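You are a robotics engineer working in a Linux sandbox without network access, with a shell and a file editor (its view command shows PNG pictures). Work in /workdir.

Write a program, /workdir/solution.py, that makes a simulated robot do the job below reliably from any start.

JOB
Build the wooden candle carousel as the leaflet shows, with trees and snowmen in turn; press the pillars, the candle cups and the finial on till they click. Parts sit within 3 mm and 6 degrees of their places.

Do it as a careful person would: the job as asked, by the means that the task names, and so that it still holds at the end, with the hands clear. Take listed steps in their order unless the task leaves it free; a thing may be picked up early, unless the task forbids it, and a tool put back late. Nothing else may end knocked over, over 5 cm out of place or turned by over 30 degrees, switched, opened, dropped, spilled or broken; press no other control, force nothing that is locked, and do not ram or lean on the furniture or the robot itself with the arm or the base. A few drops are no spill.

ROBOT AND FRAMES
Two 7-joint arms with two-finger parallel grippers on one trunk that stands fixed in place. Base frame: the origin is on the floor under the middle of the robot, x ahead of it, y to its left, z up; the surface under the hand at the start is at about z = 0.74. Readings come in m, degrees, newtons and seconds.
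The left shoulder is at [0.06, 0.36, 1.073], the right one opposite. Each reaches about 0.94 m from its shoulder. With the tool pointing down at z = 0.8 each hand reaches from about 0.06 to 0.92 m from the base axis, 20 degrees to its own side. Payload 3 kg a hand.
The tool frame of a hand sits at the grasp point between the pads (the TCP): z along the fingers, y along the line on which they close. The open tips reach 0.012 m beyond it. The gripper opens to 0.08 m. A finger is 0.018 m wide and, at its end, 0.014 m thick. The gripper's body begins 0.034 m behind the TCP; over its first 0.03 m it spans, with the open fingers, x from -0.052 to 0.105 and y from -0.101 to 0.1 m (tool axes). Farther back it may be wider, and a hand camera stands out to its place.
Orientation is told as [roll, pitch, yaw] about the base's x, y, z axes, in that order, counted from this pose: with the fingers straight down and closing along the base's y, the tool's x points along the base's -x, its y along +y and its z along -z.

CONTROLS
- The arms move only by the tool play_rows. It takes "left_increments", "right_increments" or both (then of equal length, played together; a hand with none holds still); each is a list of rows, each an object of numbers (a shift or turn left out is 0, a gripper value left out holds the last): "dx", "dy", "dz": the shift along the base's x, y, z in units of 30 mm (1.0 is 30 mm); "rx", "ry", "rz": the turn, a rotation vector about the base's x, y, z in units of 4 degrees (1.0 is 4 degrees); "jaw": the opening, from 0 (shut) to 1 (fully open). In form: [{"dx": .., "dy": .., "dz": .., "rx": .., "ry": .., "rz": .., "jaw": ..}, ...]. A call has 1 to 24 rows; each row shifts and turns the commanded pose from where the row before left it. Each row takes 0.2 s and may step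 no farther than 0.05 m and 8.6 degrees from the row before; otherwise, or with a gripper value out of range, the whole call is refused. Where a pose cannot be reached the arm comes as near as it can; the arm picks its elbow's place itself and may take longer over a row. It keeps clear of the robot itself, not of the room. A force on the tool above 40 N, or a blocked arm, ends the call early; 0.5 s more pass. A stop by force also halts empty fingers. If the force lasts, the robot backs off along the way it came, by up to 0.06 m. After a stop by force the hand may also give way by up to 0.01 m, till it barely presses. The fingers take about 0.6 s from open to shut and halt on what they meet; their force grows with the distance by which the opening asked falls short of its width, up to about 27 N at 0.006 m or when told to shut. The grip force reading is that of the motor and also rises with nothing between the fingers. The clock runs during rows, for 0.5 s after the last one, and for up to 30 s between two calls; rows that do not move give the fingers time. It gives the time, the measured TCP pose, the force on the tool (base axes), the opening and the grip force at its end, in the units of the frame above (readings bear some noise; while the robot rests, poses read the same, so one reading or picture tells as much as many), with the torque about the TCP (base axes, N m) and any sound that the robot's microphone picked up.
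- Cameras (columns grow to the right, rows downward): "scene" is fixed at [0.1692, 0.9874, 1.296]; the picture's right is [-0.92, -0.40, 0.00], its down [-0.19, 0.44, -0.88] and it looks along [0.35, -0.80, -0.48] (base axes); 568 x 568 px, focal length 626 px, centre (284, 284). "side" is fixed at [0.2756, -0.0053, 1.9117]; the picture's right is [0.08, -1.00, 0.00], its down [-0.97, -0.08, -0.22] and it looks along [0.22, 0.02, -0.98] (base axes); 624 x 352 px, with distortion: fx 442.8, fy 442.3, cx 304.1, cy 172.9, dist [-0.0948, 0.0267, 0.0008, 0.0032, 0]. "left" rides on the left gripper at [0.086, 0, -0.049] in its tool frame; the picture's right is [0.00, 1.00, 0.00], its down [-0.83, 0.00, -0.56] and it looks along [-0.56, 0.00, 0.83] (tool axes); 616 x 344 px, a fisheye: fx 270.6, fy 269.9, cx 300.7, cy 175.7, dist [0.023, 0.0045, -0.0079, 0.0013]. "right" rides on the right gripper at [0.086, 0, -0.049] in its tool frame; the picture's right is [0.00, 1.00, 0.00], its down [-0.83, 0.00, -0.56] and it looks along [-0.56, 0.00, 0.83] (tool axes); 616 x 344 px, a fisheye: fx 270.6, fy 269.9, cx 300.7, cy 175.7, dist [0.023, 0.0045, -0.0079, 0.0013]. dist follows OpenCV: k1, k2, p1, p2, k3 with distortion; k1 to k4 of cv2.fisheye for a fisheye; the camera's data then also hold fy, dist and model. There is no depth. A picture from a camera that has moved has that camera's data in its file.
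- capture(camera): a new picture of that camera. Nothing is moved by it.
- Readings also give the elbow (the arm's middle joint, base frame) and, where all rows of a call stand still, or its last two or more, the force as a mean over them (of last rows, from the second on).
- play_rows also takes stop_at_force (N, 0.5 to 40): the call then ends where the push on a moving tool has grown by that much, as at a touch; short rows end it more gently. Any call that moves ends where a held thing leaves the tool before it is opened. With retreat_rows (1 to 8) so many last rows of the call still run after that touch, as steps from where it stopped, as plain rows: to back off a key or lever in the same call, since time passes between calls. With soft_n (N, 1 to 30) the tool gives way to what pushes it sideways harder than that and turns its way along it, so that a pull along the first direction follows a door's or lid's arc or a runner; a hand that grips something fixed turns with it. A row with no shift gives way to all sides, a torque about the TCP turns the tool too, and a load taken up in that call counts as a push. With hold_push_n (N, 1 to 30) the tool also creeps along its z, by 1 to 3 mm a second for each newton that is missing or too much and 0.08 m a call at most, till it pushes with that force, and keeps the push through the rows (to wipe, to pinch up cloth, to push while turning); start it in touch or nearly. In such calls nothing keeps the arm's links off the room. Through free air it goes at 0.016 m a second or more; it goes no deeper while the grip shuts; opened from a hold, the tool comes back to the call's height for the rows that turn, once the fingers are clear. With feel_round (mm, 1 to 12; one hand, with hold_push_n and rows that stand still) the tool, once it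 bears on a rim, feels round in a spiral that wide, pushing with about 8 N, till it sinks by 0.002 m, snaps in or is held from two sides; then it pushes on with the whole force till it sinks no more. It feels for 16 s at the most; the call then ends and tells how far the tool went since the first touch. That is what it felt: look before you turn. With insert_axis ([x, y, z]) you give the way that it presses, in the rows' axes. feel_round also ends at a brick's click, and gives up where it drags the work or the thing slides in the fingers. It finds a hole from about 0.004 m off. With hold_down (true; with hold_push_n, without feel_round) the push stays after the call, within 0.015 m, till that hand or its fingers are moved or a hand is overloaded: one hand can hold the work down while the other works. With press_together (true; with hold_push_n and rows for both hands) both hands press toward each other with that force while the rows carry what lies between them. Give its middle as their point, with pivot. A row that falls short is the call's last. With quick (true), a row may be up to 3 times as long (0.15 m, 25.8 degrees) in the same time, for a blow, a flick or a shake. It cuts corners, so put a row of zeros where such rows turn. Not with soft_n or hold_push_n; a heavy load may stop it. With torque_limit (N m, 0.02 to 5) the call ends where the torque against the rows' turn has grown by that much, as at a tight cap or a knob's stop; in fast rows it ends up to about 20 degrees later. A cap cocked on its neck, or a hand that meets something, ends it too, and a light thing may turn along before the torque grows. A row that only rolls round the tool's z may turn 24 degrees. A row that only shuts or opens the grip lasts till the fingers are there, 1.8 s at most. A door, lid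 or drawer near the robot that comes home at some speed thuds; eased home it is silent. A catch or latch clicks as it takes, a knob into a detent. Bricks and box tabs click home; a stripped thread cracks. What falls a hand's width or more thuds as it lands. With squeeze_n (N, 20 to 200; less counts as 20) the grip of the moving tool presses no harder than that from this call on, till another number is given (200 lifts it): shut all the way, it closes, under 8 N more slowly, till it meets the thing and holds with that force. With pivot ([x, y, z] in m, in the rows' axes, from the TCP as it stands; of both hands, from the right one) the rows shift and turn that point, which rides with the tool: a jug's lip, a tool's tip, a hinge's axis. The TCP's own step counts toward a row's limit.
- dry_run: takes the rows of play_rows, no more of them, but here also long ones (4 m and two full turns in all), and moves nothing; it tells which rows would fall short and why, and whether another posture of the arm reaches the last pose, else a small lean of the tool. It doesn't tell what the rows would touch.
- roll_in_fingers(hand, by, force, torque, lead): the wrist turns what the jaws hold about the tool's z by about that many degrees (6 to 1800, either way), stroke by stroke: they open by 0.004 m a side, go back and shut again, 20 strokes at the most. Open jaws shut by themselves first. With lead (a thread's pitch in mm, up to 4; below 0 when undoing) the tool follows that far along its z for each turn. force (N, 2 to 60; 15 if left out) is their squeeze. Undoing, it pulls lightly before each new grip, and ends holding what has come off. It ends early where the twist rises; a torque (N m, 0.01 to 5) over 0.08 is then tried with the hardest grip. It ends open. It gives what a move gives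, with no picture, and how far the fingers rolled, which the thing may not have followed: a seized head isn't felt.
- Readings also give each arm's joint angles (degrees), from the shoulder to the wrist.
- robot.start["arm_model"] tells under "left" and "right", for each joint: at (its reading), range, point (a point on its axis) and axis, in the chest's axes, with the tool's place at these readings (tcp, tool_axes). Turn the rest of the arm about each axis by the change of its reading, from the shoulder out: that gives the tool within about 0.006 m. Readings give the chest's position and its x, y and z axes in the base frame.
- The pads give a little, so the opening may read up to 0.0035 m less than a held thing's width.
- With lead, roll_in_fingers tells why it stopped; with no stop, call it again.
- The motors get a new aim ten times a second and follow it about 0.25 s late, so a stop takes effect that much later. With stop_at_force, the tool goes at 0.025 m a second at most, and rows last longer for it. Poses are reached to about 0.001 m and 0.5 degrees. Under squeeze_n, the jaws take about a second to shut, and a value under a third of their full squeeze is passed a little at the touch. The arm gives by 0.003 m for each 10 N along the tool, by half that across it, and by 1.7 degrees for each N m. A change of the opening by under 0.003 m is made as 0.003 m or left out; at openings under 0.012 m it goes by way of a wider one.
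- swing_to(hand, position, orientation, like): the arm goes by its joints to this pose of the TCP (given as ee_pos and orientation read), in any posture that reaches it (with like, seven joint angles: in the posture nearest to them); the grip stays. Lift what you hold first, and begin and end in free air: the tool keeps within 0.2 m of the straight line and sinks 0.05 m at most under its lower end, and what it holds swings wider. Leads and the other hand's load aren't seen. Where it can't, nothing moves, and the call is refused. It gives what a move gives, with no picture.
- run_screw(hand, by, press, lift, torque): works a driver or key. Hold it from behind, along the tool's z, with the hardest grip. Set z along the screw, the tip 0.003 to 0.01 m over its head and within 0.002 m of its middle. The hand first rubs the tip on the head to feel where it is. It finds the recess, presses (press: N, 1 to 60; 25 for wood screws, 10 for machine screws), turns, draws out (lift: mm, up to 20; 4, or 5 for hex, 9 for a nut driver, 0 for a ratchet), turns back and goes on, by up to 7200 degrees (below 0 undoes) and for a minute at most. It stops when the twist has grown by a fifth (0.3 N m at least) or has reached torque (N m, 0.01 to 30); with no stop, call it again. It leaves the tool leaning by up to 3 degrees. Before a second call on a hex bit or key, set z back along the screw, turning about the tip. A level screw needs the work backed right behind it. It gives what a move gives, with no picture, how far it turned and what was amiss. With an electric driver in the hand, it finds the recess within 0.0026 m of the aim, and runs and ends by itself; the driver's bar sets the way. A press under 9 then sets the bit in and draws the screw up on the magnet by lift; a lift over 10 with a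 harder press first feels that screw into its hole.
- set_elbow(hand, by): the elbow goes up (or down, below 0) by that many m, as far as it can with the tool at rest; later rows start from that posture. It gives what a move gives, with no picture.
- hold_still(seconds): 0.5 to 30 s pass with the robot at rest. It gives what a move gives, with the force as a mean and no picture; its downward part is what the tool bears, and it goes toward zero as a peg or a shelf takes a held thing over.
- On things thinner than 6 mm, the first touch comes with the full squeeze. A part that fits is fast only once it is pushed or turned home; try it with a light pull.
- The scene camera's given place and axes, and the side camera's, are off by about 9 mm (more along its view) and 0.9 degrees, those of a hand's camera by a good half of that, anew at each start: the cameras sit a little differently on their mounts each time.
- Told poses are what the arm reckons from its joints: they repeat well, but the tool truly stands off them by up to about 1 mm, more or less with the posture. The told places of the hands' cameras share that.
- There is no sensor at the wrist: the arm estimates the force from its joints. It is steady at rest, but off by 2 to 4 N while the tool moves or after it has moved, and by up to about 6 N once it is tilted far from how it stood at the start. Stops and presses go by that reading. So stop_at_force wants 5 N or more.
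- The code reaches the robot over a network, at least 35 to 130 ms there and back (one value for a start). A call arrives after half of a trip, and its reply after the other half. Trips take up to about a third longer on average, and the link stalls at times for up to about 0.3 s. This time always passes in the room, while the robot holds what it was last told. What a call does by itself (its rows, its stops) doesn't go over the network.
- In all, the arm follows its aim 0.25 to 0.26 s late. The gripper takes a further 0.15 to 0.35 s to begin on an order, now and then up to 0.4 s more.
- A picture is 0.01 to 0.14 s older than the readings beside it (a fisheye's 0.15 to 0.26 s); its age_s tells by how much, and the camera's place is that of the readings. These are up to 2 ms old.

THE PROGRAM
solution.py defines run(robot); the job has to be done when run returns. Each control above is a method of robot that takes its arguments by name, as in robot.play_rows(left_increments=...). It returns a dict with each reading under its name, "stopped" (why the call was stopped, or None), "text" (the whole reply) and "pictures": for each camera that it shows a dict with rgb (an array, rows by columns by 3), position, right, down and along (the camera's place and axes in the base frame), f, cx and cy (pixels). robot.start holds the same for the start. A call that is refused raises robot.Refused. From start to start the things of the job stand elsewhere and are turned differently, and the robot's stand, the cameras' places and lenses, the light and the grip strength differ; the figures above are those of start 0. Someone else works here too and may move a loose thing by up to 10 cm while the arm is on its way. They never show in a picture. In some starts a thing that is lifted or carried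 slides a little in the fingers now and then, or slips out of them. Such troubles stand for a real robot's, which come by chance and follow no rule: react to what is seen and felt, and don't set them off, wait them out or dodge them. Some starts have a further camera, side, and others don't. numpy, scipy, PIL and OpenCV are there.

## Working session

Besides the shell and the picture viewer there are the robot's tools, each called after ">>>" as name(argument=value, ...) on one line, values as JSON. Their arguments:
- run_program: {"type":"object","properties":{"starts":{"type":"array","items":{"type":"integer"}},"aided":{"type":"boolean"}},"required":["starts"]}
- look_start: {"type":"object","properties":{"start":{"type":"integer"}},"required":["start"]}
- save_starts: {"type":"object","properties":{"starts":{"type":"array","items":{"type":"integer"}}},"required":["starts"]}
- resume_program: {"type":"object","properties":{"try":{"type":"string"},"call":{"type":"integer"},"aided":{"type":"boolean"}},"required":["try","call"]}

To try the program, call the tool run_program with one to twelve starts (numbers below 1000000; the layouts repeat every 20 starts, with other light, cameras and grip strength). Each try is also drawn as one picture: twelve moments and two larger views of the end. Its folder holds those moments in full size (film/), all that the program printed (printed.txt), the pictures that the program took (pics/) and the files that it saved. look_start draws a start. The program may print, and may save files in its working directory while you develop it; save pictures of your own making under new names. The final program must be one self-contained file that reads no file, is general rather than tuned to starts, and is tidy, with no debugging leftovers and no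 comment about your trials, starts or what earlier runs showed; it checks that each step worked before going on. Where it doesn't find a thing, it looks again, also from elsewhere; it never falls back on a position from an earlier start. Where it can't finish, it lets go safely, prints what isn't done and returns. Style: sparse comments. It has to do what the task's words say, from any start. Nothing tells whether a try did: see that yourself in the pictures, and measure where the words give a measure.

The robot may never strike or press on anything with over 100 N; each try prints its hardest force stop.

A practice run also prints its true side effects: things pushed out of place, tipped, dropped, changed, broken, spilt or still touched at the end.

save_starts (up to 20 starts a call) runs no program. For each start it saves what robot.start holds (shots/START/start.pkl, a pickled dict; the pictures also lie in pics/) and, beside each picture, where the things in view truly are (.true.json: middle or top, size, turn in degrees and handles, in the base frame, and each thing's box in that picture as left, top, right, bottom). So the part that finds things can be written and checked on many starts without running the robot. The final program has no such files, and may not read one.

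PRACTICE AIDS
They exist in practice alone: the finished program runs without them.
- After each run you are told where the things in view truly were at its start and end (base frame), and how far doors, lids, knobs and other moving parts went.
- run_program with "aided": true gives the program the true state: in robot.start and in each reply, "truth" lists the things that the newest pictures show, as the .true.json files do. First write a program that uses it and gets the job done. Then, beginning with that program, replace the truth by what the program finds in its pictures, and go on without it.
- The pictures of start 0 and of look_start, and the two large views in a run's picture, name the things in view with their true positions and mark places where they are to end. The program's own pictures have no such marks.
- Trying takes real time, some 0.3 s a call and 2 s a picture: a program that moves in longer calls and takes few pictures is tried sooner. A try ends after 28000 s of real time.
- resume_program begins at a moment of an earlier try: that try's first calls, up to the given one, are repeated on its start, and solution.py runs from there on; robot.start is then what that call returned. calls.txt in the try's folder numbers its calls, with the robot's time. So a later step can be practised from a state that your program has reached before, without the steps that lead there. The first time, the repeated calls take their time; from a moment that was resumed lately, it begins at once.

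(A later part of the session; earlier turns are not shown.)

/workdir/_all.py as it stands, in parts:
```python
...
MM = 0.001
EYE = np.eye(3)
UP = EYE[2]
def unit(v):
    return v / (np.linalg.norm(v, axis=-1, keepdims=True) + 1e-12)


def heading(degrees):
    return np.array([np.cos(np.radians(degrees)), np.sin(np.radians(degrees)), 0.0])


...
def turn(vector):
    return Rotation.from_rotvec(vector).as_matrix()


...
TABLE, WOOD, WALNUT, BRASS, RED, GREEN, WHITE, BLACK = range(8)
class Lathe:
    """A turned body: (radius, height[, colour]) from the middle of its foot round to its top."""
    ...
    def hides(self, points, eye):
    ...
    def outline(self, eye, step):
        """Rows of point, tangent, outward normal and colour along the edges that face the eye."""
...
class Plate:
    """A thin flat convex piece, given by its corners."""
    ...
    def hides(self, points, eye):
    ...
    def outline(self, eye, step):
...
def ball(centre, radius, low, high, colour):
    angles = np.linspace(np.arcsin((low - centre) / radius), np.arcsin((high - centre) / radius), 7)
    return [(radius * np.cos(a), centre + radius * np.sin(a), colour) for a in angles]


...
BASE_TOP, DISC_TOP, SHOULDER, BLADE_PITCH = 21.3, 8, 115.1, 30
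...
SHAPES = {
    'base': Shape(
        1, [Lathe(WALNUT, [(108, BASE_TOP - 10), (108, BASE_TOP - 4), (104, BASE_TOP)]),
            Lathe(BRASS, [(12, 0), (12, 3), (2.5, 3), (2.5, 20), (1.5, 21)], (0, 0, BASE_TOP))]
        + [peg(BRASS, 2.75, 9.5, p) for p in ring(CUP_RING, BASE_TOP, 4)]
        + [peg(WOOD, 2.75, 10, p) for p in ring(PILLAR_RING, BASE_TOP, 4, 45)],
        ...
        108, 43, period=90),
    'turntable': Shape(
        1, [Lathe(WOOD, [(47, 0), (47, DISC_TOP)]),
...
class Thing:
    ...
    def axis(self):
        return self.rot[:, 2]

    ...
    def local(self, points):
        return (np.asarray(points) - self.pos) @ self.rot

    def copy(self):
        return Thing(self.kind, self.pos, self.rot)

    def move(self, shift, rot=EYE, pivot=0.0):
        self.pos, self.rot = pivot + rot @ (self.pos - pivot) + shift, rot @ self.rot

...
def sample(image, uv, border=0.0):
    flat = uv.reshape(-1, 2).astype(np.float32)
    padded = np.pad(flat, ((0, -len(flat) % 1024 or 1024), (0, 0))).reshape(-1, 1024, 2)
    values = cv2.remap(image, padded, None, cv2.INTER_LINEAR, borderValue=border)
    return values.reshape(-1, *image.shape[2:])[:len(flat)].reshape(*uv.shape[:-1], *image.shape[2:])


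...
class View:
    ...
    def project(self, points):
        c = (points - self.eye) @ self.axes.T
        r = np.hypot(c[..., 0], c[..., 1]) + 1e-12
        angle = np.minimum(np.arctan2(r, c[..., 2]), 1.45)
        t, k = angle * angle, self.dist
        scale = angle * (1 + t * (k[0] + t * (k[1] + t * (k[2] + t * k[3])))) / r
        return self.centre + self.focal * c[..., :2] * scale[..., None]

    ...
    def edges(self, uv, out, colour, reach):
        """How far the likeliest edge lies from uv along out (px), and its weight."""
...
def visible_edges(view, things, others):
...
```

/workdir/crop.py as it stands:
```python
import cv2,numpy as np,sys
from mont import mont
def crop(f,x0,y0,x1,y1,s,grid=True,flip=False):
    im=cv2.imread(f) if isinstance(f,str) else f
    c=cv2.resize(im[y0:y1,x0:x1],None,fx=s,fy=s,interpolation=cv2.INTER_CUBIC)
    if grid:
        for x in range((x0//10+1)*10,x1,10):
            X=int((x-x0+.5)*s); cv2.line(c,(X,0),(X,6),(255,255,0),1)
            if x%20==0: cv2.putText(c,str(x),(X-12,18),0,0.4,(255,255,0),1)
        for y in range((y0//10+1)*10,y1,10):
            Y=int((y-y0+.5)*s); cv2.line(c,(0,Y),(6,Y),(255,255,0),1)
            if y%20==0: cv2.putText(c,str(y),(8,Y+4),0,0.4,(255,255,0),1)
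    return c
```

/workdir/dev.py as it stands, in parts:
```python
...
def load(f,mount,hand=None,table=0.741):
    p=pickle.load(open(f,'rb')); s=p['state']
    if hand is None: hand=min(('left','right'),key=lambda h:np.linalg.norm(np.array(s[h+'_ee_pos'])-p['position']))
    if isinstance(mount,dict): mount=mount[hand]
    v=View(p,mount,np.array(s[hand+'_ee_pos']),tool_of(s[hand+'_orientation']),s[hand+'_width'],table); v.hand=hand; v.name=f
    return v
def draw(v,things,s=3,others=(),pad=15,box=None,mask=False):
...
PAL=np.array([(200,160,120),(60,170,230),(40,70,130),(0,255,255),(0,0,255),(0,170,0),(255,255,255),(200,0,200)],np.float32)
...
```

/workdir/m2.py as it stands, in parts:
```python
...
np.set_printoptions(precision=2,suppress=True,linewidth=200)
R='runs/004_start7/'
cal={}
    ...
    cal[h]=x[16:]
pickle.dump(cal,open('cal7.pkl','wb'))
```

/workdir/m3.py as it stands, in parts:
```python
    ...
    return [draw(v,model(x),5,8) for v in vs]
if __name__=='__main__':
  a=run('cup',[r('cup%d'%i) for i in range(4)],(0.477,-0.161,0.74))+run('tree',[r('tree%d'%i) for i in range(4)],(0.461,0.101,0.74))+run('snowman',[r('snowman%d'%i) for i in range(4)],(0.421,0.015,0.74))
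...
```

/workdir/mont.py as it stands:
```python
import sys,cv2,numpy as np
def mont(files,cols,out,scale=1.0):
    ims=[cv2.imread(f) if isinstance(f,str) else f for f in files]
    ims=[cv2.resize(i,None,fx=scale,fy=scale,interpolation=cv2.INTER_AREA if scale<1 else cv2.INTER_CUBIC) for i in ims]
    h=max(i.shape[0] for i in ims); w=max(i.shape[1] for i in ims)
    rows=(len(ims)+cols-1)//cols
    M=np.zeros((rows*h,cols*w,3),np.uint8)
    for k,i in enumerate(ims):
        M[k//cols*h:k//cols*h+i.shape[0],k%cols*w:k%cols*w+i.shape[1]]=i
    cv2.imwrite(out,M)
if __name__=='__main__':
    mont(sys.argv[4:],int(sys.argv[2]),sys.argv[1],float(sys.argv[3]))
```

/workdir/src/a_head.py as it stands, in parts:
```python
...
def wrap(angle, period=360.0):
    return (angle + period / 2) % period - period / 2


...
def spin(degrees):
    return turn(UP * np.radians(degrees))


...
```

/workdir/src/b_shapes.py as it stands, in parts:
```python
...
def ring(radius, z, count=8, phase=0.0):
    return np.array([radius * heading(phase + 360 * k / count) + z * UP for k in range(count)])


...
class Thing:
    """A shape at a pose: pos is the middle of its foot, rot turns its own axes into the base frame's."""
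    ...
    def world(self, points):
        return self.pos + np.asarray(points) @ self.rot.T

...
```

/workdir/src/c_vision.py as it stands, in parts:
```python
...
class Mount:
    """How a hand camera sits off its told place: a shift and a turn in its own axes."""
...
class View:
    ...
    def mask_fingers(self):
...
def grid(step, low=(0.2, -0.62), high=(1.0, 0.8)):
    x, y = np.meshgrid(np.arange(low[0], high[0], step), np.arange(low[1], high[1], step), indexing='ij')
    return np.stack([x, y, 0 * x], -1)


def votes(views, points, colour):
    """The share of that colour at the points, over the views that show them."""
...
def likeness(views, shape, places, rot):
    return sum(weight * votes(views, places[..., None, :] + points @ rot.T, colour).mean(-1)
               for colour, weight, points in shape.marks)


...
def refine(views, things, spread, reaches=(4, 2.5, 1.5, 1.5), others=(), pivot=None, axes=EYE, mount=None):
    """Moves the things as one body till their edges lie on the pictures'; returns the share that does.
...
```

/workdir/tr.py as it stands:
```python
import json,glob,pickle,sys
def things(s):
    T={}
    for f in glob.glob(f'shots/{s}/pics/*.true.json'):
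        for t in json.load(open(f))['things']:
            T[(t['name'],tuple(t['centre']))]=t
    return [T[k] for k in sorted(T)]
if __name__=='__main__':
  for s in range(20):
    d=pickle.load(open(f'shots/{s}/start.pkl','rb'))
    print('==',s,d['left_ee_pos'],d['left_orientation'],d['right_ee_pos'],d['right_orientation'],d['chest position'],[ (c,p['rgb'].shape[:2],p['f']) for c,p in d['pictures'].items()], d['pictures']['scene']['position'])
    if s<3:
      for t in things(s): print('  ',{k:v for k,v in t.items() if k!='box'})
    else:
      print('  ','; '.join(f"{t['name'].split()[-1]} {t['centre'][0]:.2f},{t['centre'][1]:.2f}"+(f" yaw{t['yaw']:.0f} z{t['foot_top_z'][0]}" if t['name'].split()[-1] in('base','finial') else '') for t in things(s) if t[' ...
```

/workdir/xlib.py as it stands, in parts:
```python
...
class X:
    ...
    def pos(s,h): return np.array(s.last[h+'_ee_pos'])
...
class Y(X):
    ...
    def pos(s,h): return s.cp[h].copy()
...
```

View /workdir/v/a.jpg

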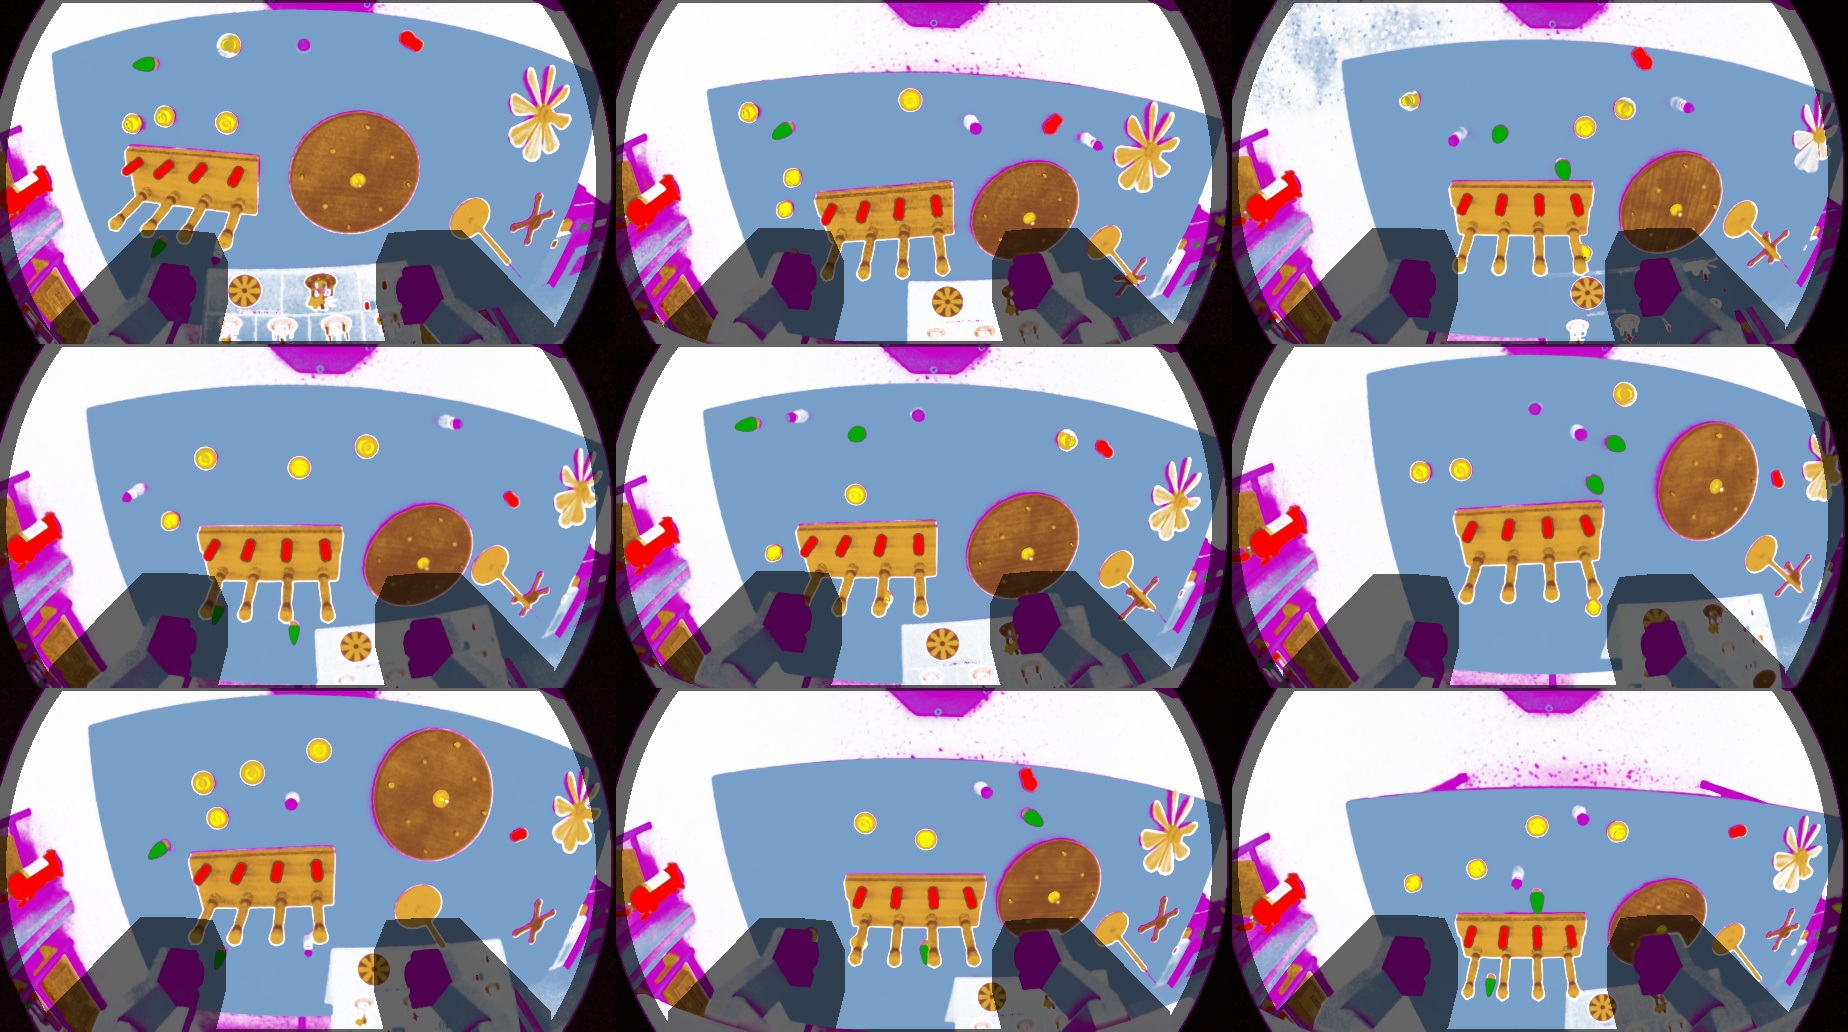

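```bash
cd /workdir; cat > t2.py <<'E'
from dev import *
def find_base(views,table=0.741):
    g=grid(0.008)+UP*table
    seed=votes(views,g+UP*0.021,WALNUT)
    pl=g[seed>0.3]
    sc=likeness(views,SHAPES['base'],pl,EYE)
    return Thing('base',pl[sc.argmax()]),sc.max()
def base_yaw(views,base):
    yaws=np.arange(0,90,1.0); sc=[]
    for y in yaws:
        t=Thing('base',base.pos,spin(y)); s=0
        for r,ph in((88,0),(66,45)):
            P=t.world(np.vstack([ring(r,BASE_TOP+z,4,ph) for z in(6,9)])*MM)
            s+=(1-votes(views,P,WALNUT)).mean()
        sc.append(s)
    sc=np.array(sc); return yaws[sc.argmax()],sc.max()-np.median(sc)
out={}
for s in range(100,110):
    tb=[t for t in truth(s%20) if 'base' in t['name']][0]
    for h in('left','right'):
        t0=time.time(); m=Mount()
        vs=[load(f,m,h) for f in sorted(glob.glob(f'runs/006_start{s}/sv_{h}_*.pkl'))]
        b,sc=find_base(vs)
        q=refine(vs,[b],(10,10,2,0,0,0),(12,8,5,3,2),mount=m)
        m.known=True
        for v in vs: v.mask_fingers()
        y,ys=base_yaw(vs,b); b.rot=spin(y)
        q=refine(vs,[b],(3,3,2,0,0,2),(3,2,1.5),mount=m)
        print(s,h,'%.2f %.2f'%(sc,q),((b.pos-[*tb['centre'][:2],.74])*1000).round(1),'yaw %.1f %.2f'%(wrap(b.yaw-tb['yaw'],90),ys),(m.error*1000).round(1),'%.1fs'%(time.time()-t0))
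        out[s,h]=m.error
pickle.dump(out,open('mounts6.pkl','wb'))
E
python3 t2.py
```

```text
100 left 0.52 0.88 [ 0.1 -0.5  1. ] yaw 0.4 0.75 [ 0.   2.1 -8.4 -2.9 -2.7  5.2] 0.6s
100 right 0.50 0.94 [ 2.  -1.3 -1.2] yaw 0.1 0.95 [ 2.2 -0.6  5.  -3.8 -1.9 -4.1] 0.6s
101 left 0.56 0.83 [1.3 0.  1.4] yaw -0.4 0.75 [ 0.3 -1.  -0.9 -4.2 -3.6 -2. ] 0.6s
101 right 0.58 0.87 [ 2.9 -0.6  0.5] yaw -0.8 0.76 [  1.3   0.4   1.3   8.5 -13.9  -1.8] 0.5s
102 left 0.50 0.94 [-0.   0.7  1.4] yaw -0.5 0.92 [ 3.4  2.1  9.8  1.6 -1.3 -2. ] 0.6s
102 right 0.58 0.88 [2.2 0.3 2.7] yaw -0.6 0.76 [-0.1  0.3  1.3  7.7 -1.9 -5.3] 0.5s
103 left 0.56 0.91 [-1.6 -0.6  2.8] yaw 0.1 0.91 [ 2.8 -3.4  5.3 -2.7 -7.6 -8.2] 0.5s
103 right 0.63 0.84 [2.  0.3 2.6] yaw -0.0 0.73 [-0.4 -3.3  7.1  5.5 -8.   7.9] 0.5s
104 left 0.47 0.91 [-0.5  0.6  2. ] yaw -0.1 0.87 [ 4.3  2.5 -2.3 11.4  5.4 -8.7] 0.5s
104 right 0.61 0.92 [0.7 0.5 2.2] yaw -0.3 0.79 [ 2.6  5.7  2.2 -6.3 -2.3 -1.7] 0.5s
105 left 0.40 0.92 [-0.7 -0.1  1.5] yaw -0.3 0.84 [2.9 2.  2.2 5.5 3.1 3.6] 0.6s
105 right 0.50 0.83 [ 2.5 -0.6  1.4] yaw -0.3 0.61 [-5.6 -4.7  2.5  2.4  4.7  5.9] 0.5s
106 left 0.53 0.92 [-1.  -0.   3.2] yaw 0.1 0.90 [ 0.9  5.3 -0.5  0.2 -3.8  2.5] 0.6s
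106 right 0.54 0.91 [0.3 1.1 0.8] yaw 0.1 0.87 [-2.4 -0.5  4.7  3.9 -1.8  4.7] 0.5s
107 left 0.53 0.95 [ 0.6 -0.3  2.4] yaw -0.5 0.97 [  1.9   4.2   4.5  -1.4  -0.6 -11.7] 0.5s
107 right 0.52 0.89 [ 1.4 -1.3  1.7] yaw -0.6 0.69 [-0.   7.3 -0.3  1.7 -3.9  8.7] 0.5s
108 left 0.55 0.88 [-0.4  0.6  1.8] yaw 0.2 0.77 [ 3.6 -3.1 -6.   3.1  3.1 -2.3] 0.6s
108 right 0.53 0.86 [ 3.4 -1.5  1.8] yaw 0.0 0.69 [  1.7   4.    2.8  14.3  -0.5 -13.5] 0.6s
109 left 0.43 0.93 [-0.6 -1.1  1.2] yaw -0.3 0.78 [-0.5  3.  -4.1 14.7  5.5  7.1] 0.6s
109 right 0.51 0.91 [ 0.1 -0.   0.4] yaw -0.2 0.87 [ 6.2  0.4 -9.7  1.9  1.9 -4. ] 0.6s
```

```bash
cd /workdir; cat > t3.py <<'E'
from dev import *
import _all
M=pickle.load(open('mounts6.pkl','rb'))
KIND={'base':'base','turntable':'turntable','snowman':'snowman','candle':'candle','tree':'tree','frame':'frame','fan':'fan','pillar':'pillar','cup':'cup'}
def tone(v):
    sm=cv2.GaussianBlur(v.rgb.astype(np.float32),(0,0),0.6); log=np.log(sm+6)
    t=np.dstack([log[...,0]-log[...,1],log[...,1]-log[...,2],log[...,1]])
    uv=v.project(grid(0.008)+UP*0.741); sp=sample(t,uv[sample(v.clear,uv)>.99]); sp=sp[(sp[:,2]>3.6)&(np.abs(sp[:,:2])<.3).all(1)]
    w=sp[:,0]+sp[:,1]; return t-np.median(sp[w<np.percentile(w,10)+.07],0)
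def views(s):
    ms={}
    for h in('left','right'): ms[h]=Mount(); ms[h].error=M[s,h]; ms[h].known=True
    return [load(f,ms) for f in sorted(glob.glob(f'runs/006_start{s}/sv_*.pkl'))]
def true_things(s):
    T=[]
    for t in truth(s%20):
        k=t['name'].split()[-1]
        T.append(Thing(k,[*t['centre'][:2],t['foot_top_z'][0]+.0015],spin(t['yaw']+(45 if k=='frame' else 0))))
    return T
if __name__=='__main__':
  S={c:[] for c in range(8)}
  rng=np.random.default_rng(0)
  for s in range(100,110):
    vs=views(s); T=true_things(s); b=[t for t in T if t.kind=='base'][0]
    best=None
    for yaw in range(-20,21,2):
        g=grid(0.005,(b.pos[0]+.1,b.pos[1]-.15),(b.pos[0]+.35,b.pos[1]+.15)).reshape(-1,3)+UP*.741
        sc=likeness(vs,SHAPES['leaflet'],g,spin(yaw))
        if best is None or sc.max()>best[0]: best=(sc.max(),g[sc.argmax()],yaw)
    L=Thing('leaflet',best[1],spin(best[2])); q=refine(vs,[L],(10,10,2,0,2,3),(8,5,3,2),others=T)
    print(s,'leaflet %.2f %.2f'%(best[0],q),L.pos-b.pos,L.yaw,np.degrees(np.arcsin(L.axis[0]))); T.append(L)
    for t in T:
        if t.kind=='fan':
            sc=[likeness(vs,t.shape,t.pos[None],spin(y))[0] for y in range(45)]; t.rot=spin(np.argmax(sc))
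        if t.kind!='leaflet': refine(vs,[t],(2,2,.5,0,0,3*bool(t.shape.period)),(3,2),others=[o for o in T if o is not t])
    for v in vs:
        tn=tone(v)
        for t in T:
            if np.linalg.norm(t.pos-v.eye)>0.62: continue
            for c,w,P in t.shape.marks:
                if w<0: continue
                P=t.world(P[rng.integers(0,len(P),30)]+rng.normal(0,.001,(30,3))); uv=v.project(P); ok=sample(v.clear,uv)>.99
                for o in T:
                    if o is not t: ok&=~o.hides(P,v.eye)
                if t.kind=='snowman' and c==WHITE:
                    d=unit(v.eye-P); ok&=(np.hypot(d[:,0],d[:,1])/d[:,2]*(t.pos[2]+.05-P[:,2]))>0.013
                if t.kind=='leaflet': ok&=rng.random(30)<.5
                S[c].append(np.c_[sample(tn,uv[ok]),np.full(ok.sum(),list(SHAPES).index(t.kind))])
        P=np.c_[rng.uniform(b.pos[0]-.1,b.pos[0]+.2,300),rng.uniform(b.pos[1]-.45,b.pos[1]+.45,300),np.full(300,.741)]
        uv=v.project(P); ok=(sample(v.clear,uv)>.99)
        for o in T: ok&=~o.hides(P,v.eye)
        x=sample(tn,uv[ok]); x=x[(np.abs(x[:,:2])<.12).all(1)]
        S[0].append(np.c_[x,np.full(len(x),-1)])
  S={c:np.vstack(x) for c,x in S.items()}; pickle.dump(S,open('colsamples.pkl','wb'))
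  ims=[]
  for a,b,ra,rb in((0,1,(-1,2),(-.5,2.5)),(0,2,(-1,2),(-2,1)),(1,2,(-.5,2.5),(-2,1)),(0,1,(-.2,.8),(-.2,.8)),(0,2,(-.2,.8),(-1.5,.8)),(1,2,(-.2,.8),(-1.5,.8))):
    im=np.full((600,600,3),40,np.uint8)
    A=np.vstack([np.c_[x,np.full(len(x),c)][rng.permutation(len(x))[:4000]] for c,x in S.items()]); A=A[rng.permutation(len(A))]
    X=((A[:,a]-ra[0])/(ra[1]-ra[0])*599).astype(int).clip(0,599); Y=599-((A[:,b]-rb[0])/(rb[1]-rb[0])*599).astype(int).clip(0,599)
    im[Y,X]=PAL[A[:,4].astype(int)]; ims.append(im)
  mont(ims,3,'v/a.png')
E
python3 t3.py
```

```text
100 leaflet 0.88 0.86 [ 0.205  -0.0784  0.002 ] 2.603547305237042 4.667699964145984
101 leaflet 0.88 0.91 [ 0.1804 -0.014   0.0032] -0.8171940882841563 4.553730339971928
102 leaflet 0.59 0.76 [ 0.1552 -0.0271  0.0046] 2.6342986310870193 5.065366383910334
103 leaflet 0.87 0.71 [0.1578 0.0201 0.0078] 5.04364472528477 5.871090910047976
104 leaflet 0.84 0.94 [ 0.171  -0.0178  0.005 ] 3.2800877862336635 4.798516531039075
105 leaflet 0.87 0.75 [0.2691 0.0725 0.0041] -2.1941871675204188 5.0431901051569
106 leaflet 0.89 0.92 [0.3089 0.0563 0.0053] -1.3987408272219688 4.693442065026566
107 leaflet 0.89 0.93 [0.234  0.0428 0.0037] -3.6524128116390977 5.121396243110587
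108 leaflet 0.75 0.68 [0.1855 0.0286 0.0032] 3.1118766404388793 7.162572045549835
109 leaflet 0.86 0.92 [0.3164 0.0007 0.0045] -1.7041125661958323 5.45142205066625
```

View /workdir/v/a.png

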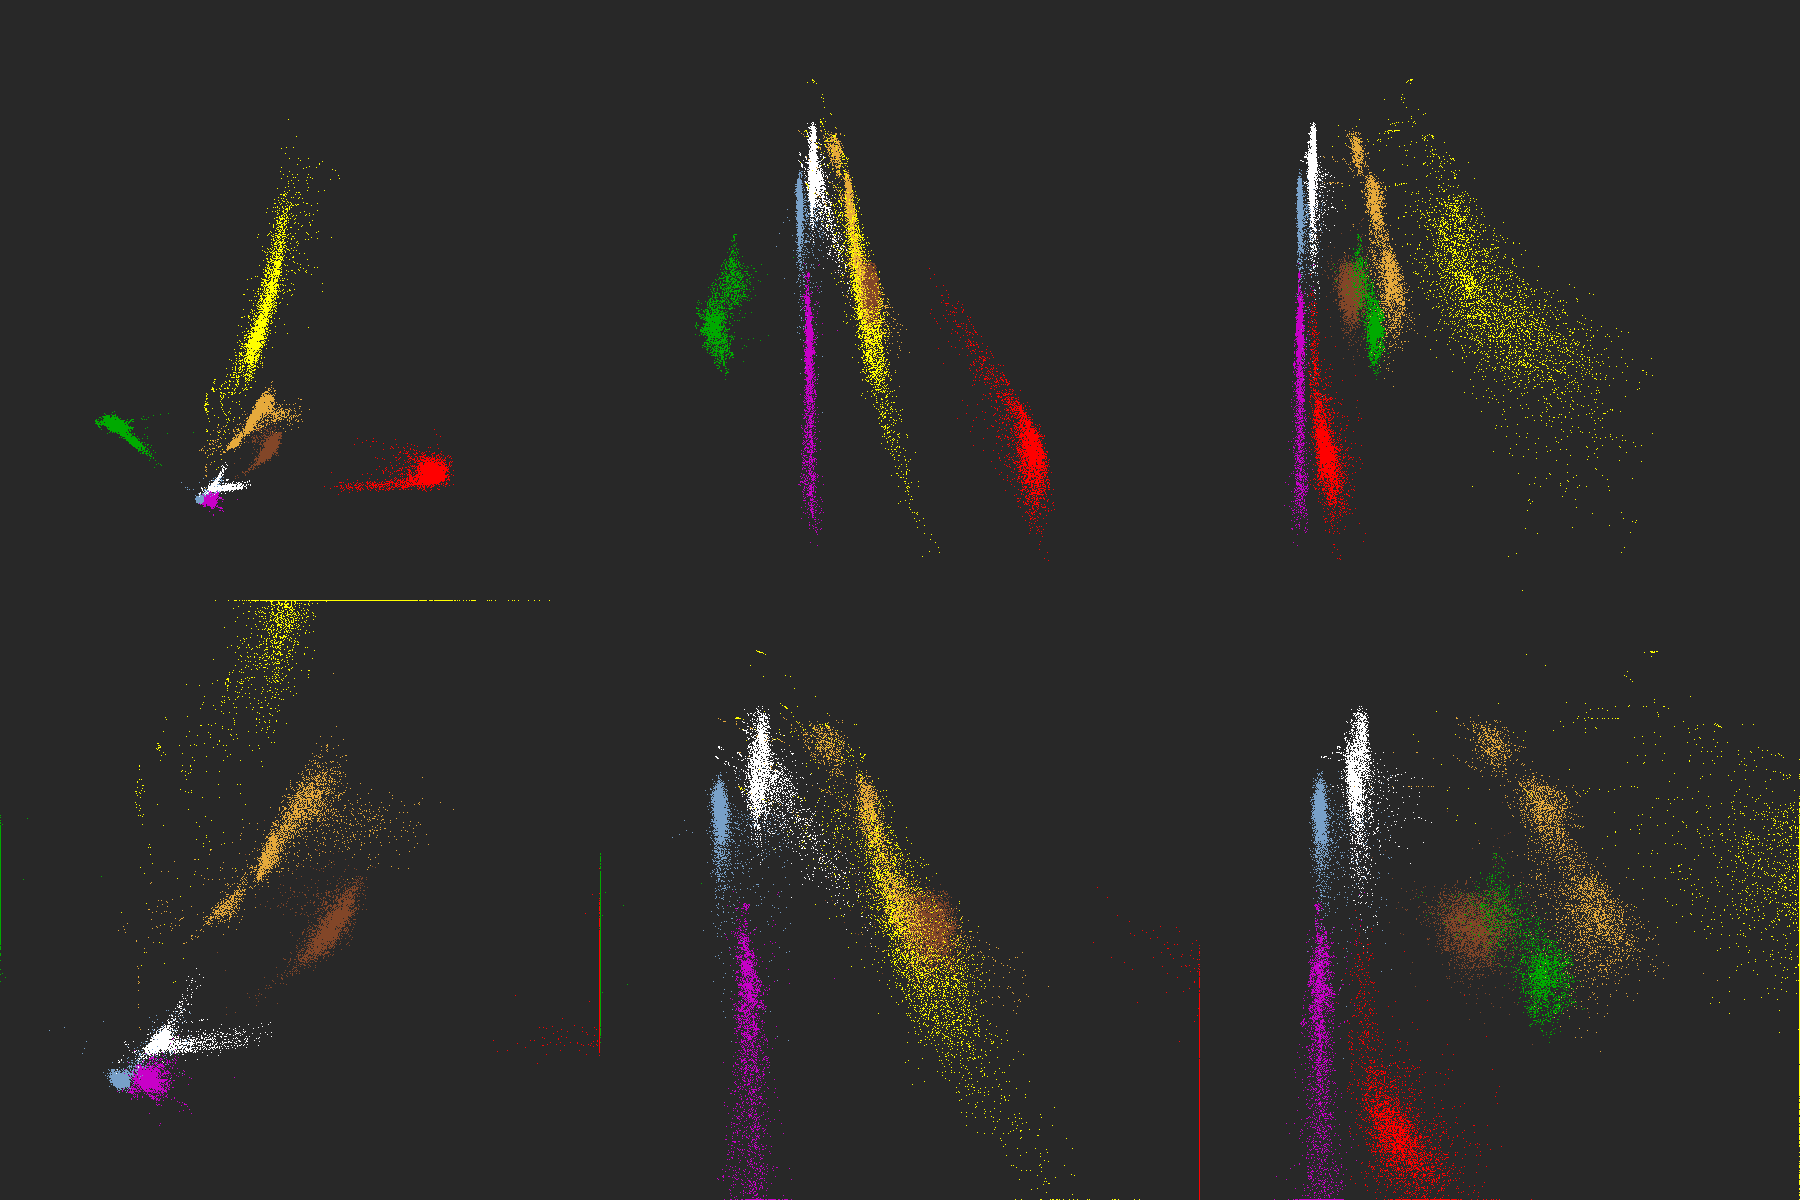

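```bash
cd /workdir; cat > t4.py <<'E'
from dev import *
S=pickle.load(open('colsamples.pkl','rb'))
rng=np.random.default_rng(1)
for c,K in zip(range(8),(2,3,1,3,2,2,3,1)):
    x=S[c][:,:3]; o=np.argsort(x[:,2]); mu=np.array([p.mean(0) for p in np.array_split(x[o],K)]); sd=np.tile(x.std(0),(K,1)); pi=np.ones(K)/K
    for it in range(100):
        d=(((x[:,None]-mu)/sd)**2).sum(2); p=pi*(1+d/6)**-4.5/sd.prod(1); r=p/p.sum(1,keepdims=True); w=r*9/(6+d)
        pi=r.mean(0); mu=(w.T@x)/w.sum(0)[:,None]; sd=np.sqrt((w[:,:,None]*(x[:,None]-mu)**2).sum(0)/r.sum(0)[:,None])+1e-3
    for k in range(K): print(c,len(x),round(pi[k],2),mu[k].round(2),sd[k].round(3))
E
python3 t4.py
cat > t5.py <<'E'
from dev import *
import _all
from scipy.optimize import minimize
cal=pickle.load(open('cal7.pkl','rb')); ms={}
for h in cal: ms[h]=Mount(); ms[h].error=cal[h].copy(); ms[h].known=True
R='runs/004_start7/'
def L(p): return [load(f,ms) for f in sorted(glob.glob(R+p+'*.pkl'))]
def shapefit(vs,t,make,x,sig,spread,reaches=(6,4,3,2,1.5,1.5),others=()):
    """alternate pose fit and numeric shape fit"""
    x=np.array(x,float); sig=np.array(sig,float); x0=x.copy()
    for reach in reaches:
        t.shape.pieces=make(x); refine(vs,[t],spread,(reach,),others)
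        A=[];B=[];W=[]
        for v in vs:
            rows=visible_edges(v,[t],others)
            if len(rows)<3: continue
            P=rows[:,:3]; uv=v.project(P); tn=unit(v.project(P+1e-4*rows[:,3:6])-uv); out=tn[:,::-1]*(1,-1)
            out*=np.where(((v.project(P+1e-4*rows[:,6:9])-uv)*out).sum(1)<0,-1,1)[:,None]
            off,w=v.edges(uv,out,rows[:,9].astype(int),reach)
            def dense(x):
                eye=t.local(v.eye); return v.project(t.world(np.vstack([p.outline(eye,0.0002) for p in make(x)])[:,:3]))
            from scipy.spatial import cKDTree
            J=[]
            for k in range(len(x)):
                xx=x.copy(); xx[k]+=0.3*sig[k]; D=dense(xx); i=cKDTree(D).query(uv)[1]; J.append(((D[i]-uv)*out).sum(1)/0.3)
            g=np.stack([((v.project(P+1e-5*e)-uv)*out).sum(1)/1e-5 for e in EYE],1)
            Jp=np.c_[g*np.array(spread[:3])*MM,np.cross(P-t.pos,g)*np.radians(spread[3:])]
            A.append(np.c_[np.array(J).T,Jp]);B.append(off);W.append(w)
        A=np.vstack(A);B=np.concatenate(B);W=np.concatenate(W); d=np.zeros(A.shape[1]); y=np.r_[(x-x0)/sig,np.zeros(6)]
        for it in range(10):
            w=W/(1+((A@d-B)/max(reach/4,.4))**2)/.25; d=np.linalg.solve(A.T@(A*w[:,None])+np.eye(len(d)),A.T@(w*B)-y)
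        x=x+d[:len(x)]*sig; t.move(d[-6:-3]*spread[:3]*MM,turn(d[-3:]*np.radians(spread[3:])),t.pos.copy())
    t.shape.pieces=make(x); print(t.kind,x.round(2),'q %.2f'%refine(vs,[t],spread,(1.5,),others),t.pos,t.axis,t.yaw); return x
if __name__=='__main__':
    ims=[]
    vs=L('fan_'); t=Thing('fan',(0.470,0.464,0.741))
    def mk(x):
        w0,r1,w1,r2,w2,r3,p,z=x[:8]
        side=[(17,w0),(r1,w1),(r2,w2),(r3,0)]; side+=[(r,-w) for r,w in side[-2::-1]]; p=np.radians(p)
        return [Lathe(WOOD,[(x[8],0),(x[8],x[9]),(x[10],x[11]),(x[10],x[12]-1.2),(x[10]-1.2,x[12]),(x[13],x[12]),(x[13],25)])]+[Plate(WOOD,np.array([(r,w*np.cos(p),z+w*np.sin(p)) for r,w in side])@spin(a).T,closed=False) for a in range(0,360,45)]
    sc=[likeness(vs,t.shape,t.pos[None],spin(y))[0] for y in range(45)]; t.rot=spin(np.argmax(sc)); print(max(sc))
    for p in(30,-30):
        t.shape.pieces=mk([5.5,86,21.5,97,13,100,p,12,17,18,12,21,33.7,2.8]); print(p,refine(vs,[t.copy()],(2,2,1,0,0,3),(5,3,2)))
    p=float(sys.argv[1])
    shapefit(vs,t,mk,[5.5,86,21.5,97,13,100,p,12,17,18,12,21,33.7,2.8],[1,2,1,1,2,1,3,1,.5,.5,.5,.5,.5,.5],(2,2,.01,0,0,3))
    ims+=[draw(v,[t],2) for v in vs]
    vs=L('finial'); 
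    g=grid(0.002,(0.3,0),(0.5,0.2)).reshape(-1,3)+UP*0.751; sc=votes(vs,g,RED); c=g[sc>0.7].mean(0); best=None
    for y in range(0,360,15):
        t=Thing('finial',c-heading(y)*0.018,spin(y)@turn([0,np.pi/2,0])); q=refine(vs,[t],(2,2,1,5,5,10),(5,3,2))
        if best is None or q>best[0]: best=(q,t)
    t=best[1]
    mk=lambda x:[Lathe(RED,[(x[0],0),(x[0],x[1]),*ball(x[2],x[3],x[4],x[2]+x[3]*.97,RED),(0.2,x[5])])]
    shapefit(vs,t,mk,[9,12,23.5,10.5,15.5,36],[.5,1,1,.5,.5,1],(2,2,1,3,3,5),(3,3,2,2,1.5,1.5))
    ims+=[draw(v,[t],6) for v in vs]
    vs=L('frame_'); t=Thing('frame',(0.706,0.555,0.741),spin(18))
    mk=lambda x:[Lathe(WALNUT,[(x[0],0),(x[0],x[1]-2),(x[0]-2,x[1]),(x[2]+1.5,x[1]),(x[2],x[1]-1.5),(x[2],10)])]+[Lathe(WALNUT,[(x[3],0),(x[3],x[4]),(x[5]+.8,x[4]),(x[5],x[4]-.8),(x[5],3)],p) for p in ring(66,0,4)]+[Plate(WALNUT,np.array([(17,-x[6],x[7]),(56,-x[6],x[7]),(56,x[6],x[7]),(17,x[6],x[7])])@spin(a).T) for a in range(0,360,90)]
    shapefit(vs,t,mk,[17,22,6,11,7,3.75,6,6.5],[.5]*8,(2,2,.01,0,0,3))
    ims+=[draw(v,[t],2) for v in vs]
    mont(ims,3,'v/a.jpg')
E
python3 t5.py 30
```

```text
0 15083 0.08 [ 0.05  0.04 -0.19] [0.03  0.027 0.179]
0 15083 0.92 [ 0.    0.   -0.02] [0.007 0.006 0.073]
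1 8909 0.52 [ 0.32  0.46 -0.41] [0.033 0.033 0.103]
1 8909 0.33 [ 0.25  0.38 -0.02] [0.013 0.021 0.084]
1 8909 0.15 [0.17 0.29 0.24] [0.027 0.02  0.052]
2 5849 1.0 [ 0.35  0.26 -0.46] [0.022 0.03  0.07 ]
3 6680 0.38 [ 0.38  1.17 -0.73] [0.037 0.153 0.179]
3 6680 0.37 [ 0.3   0.86 -0.43] [0.021 0.072 0.136]
3 6680 0.25 [ 0.24  0.73 -0.11] [0.043 0.09  0.173]
4 7156 0.86 [ 1.16  0.13 -1.27] [0.037 0.032 0.104]
4 7156 0.14 [ 0.98  0.08 -0.9 ] [0.098 0.022 0.156]
5 3144 0.74 [-0.42  0.37 -0.64] [0.032 0.02  0.077]
5 3144 0.26 [-0.33  0.29 -0.4 ] [0.03  0.024 0.078]
6 3817 0.11 [ 0.15  0.07 -0.12] [0.034 0.022 0.111]
6 3817 0.58 [0.07 0.06 0.09] [0.019 0.01  0.078]
6 3817 0.31 [0.07 0.07 0.24] [0.008 0.009 0.075]
7 3390 1.0 [ 0.05  0.   -0.81] [0.013 0.012 0.262]
0.6768431021493727
30 0.6
-30 0.2864228146311221
fan [ 4.77 84.9  20.05 95.98 13.99 99.99 23.1  11.45 17.   18.14 12.05 21.3  34.4   2.82] q 0.91 [0.4693 0.4643 0.741 ] [0. 0. 1.] 12.560652914164752
finial [ 8.79 10.99 22.82 10.79 14.42 34.94] q 0.95 [0.3883 0.0843 0.7494] [0.8924 0.4375 0.1107] 24.965087396485668
frame [16.99 22.    4.62 10.93  7.04  2.95  6.91  7.24] q 0.87 [0.7052 0.5551 0.7411] [0. 0. 1.] 18.436992105207292
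```

View /workdir/v/a.jpg

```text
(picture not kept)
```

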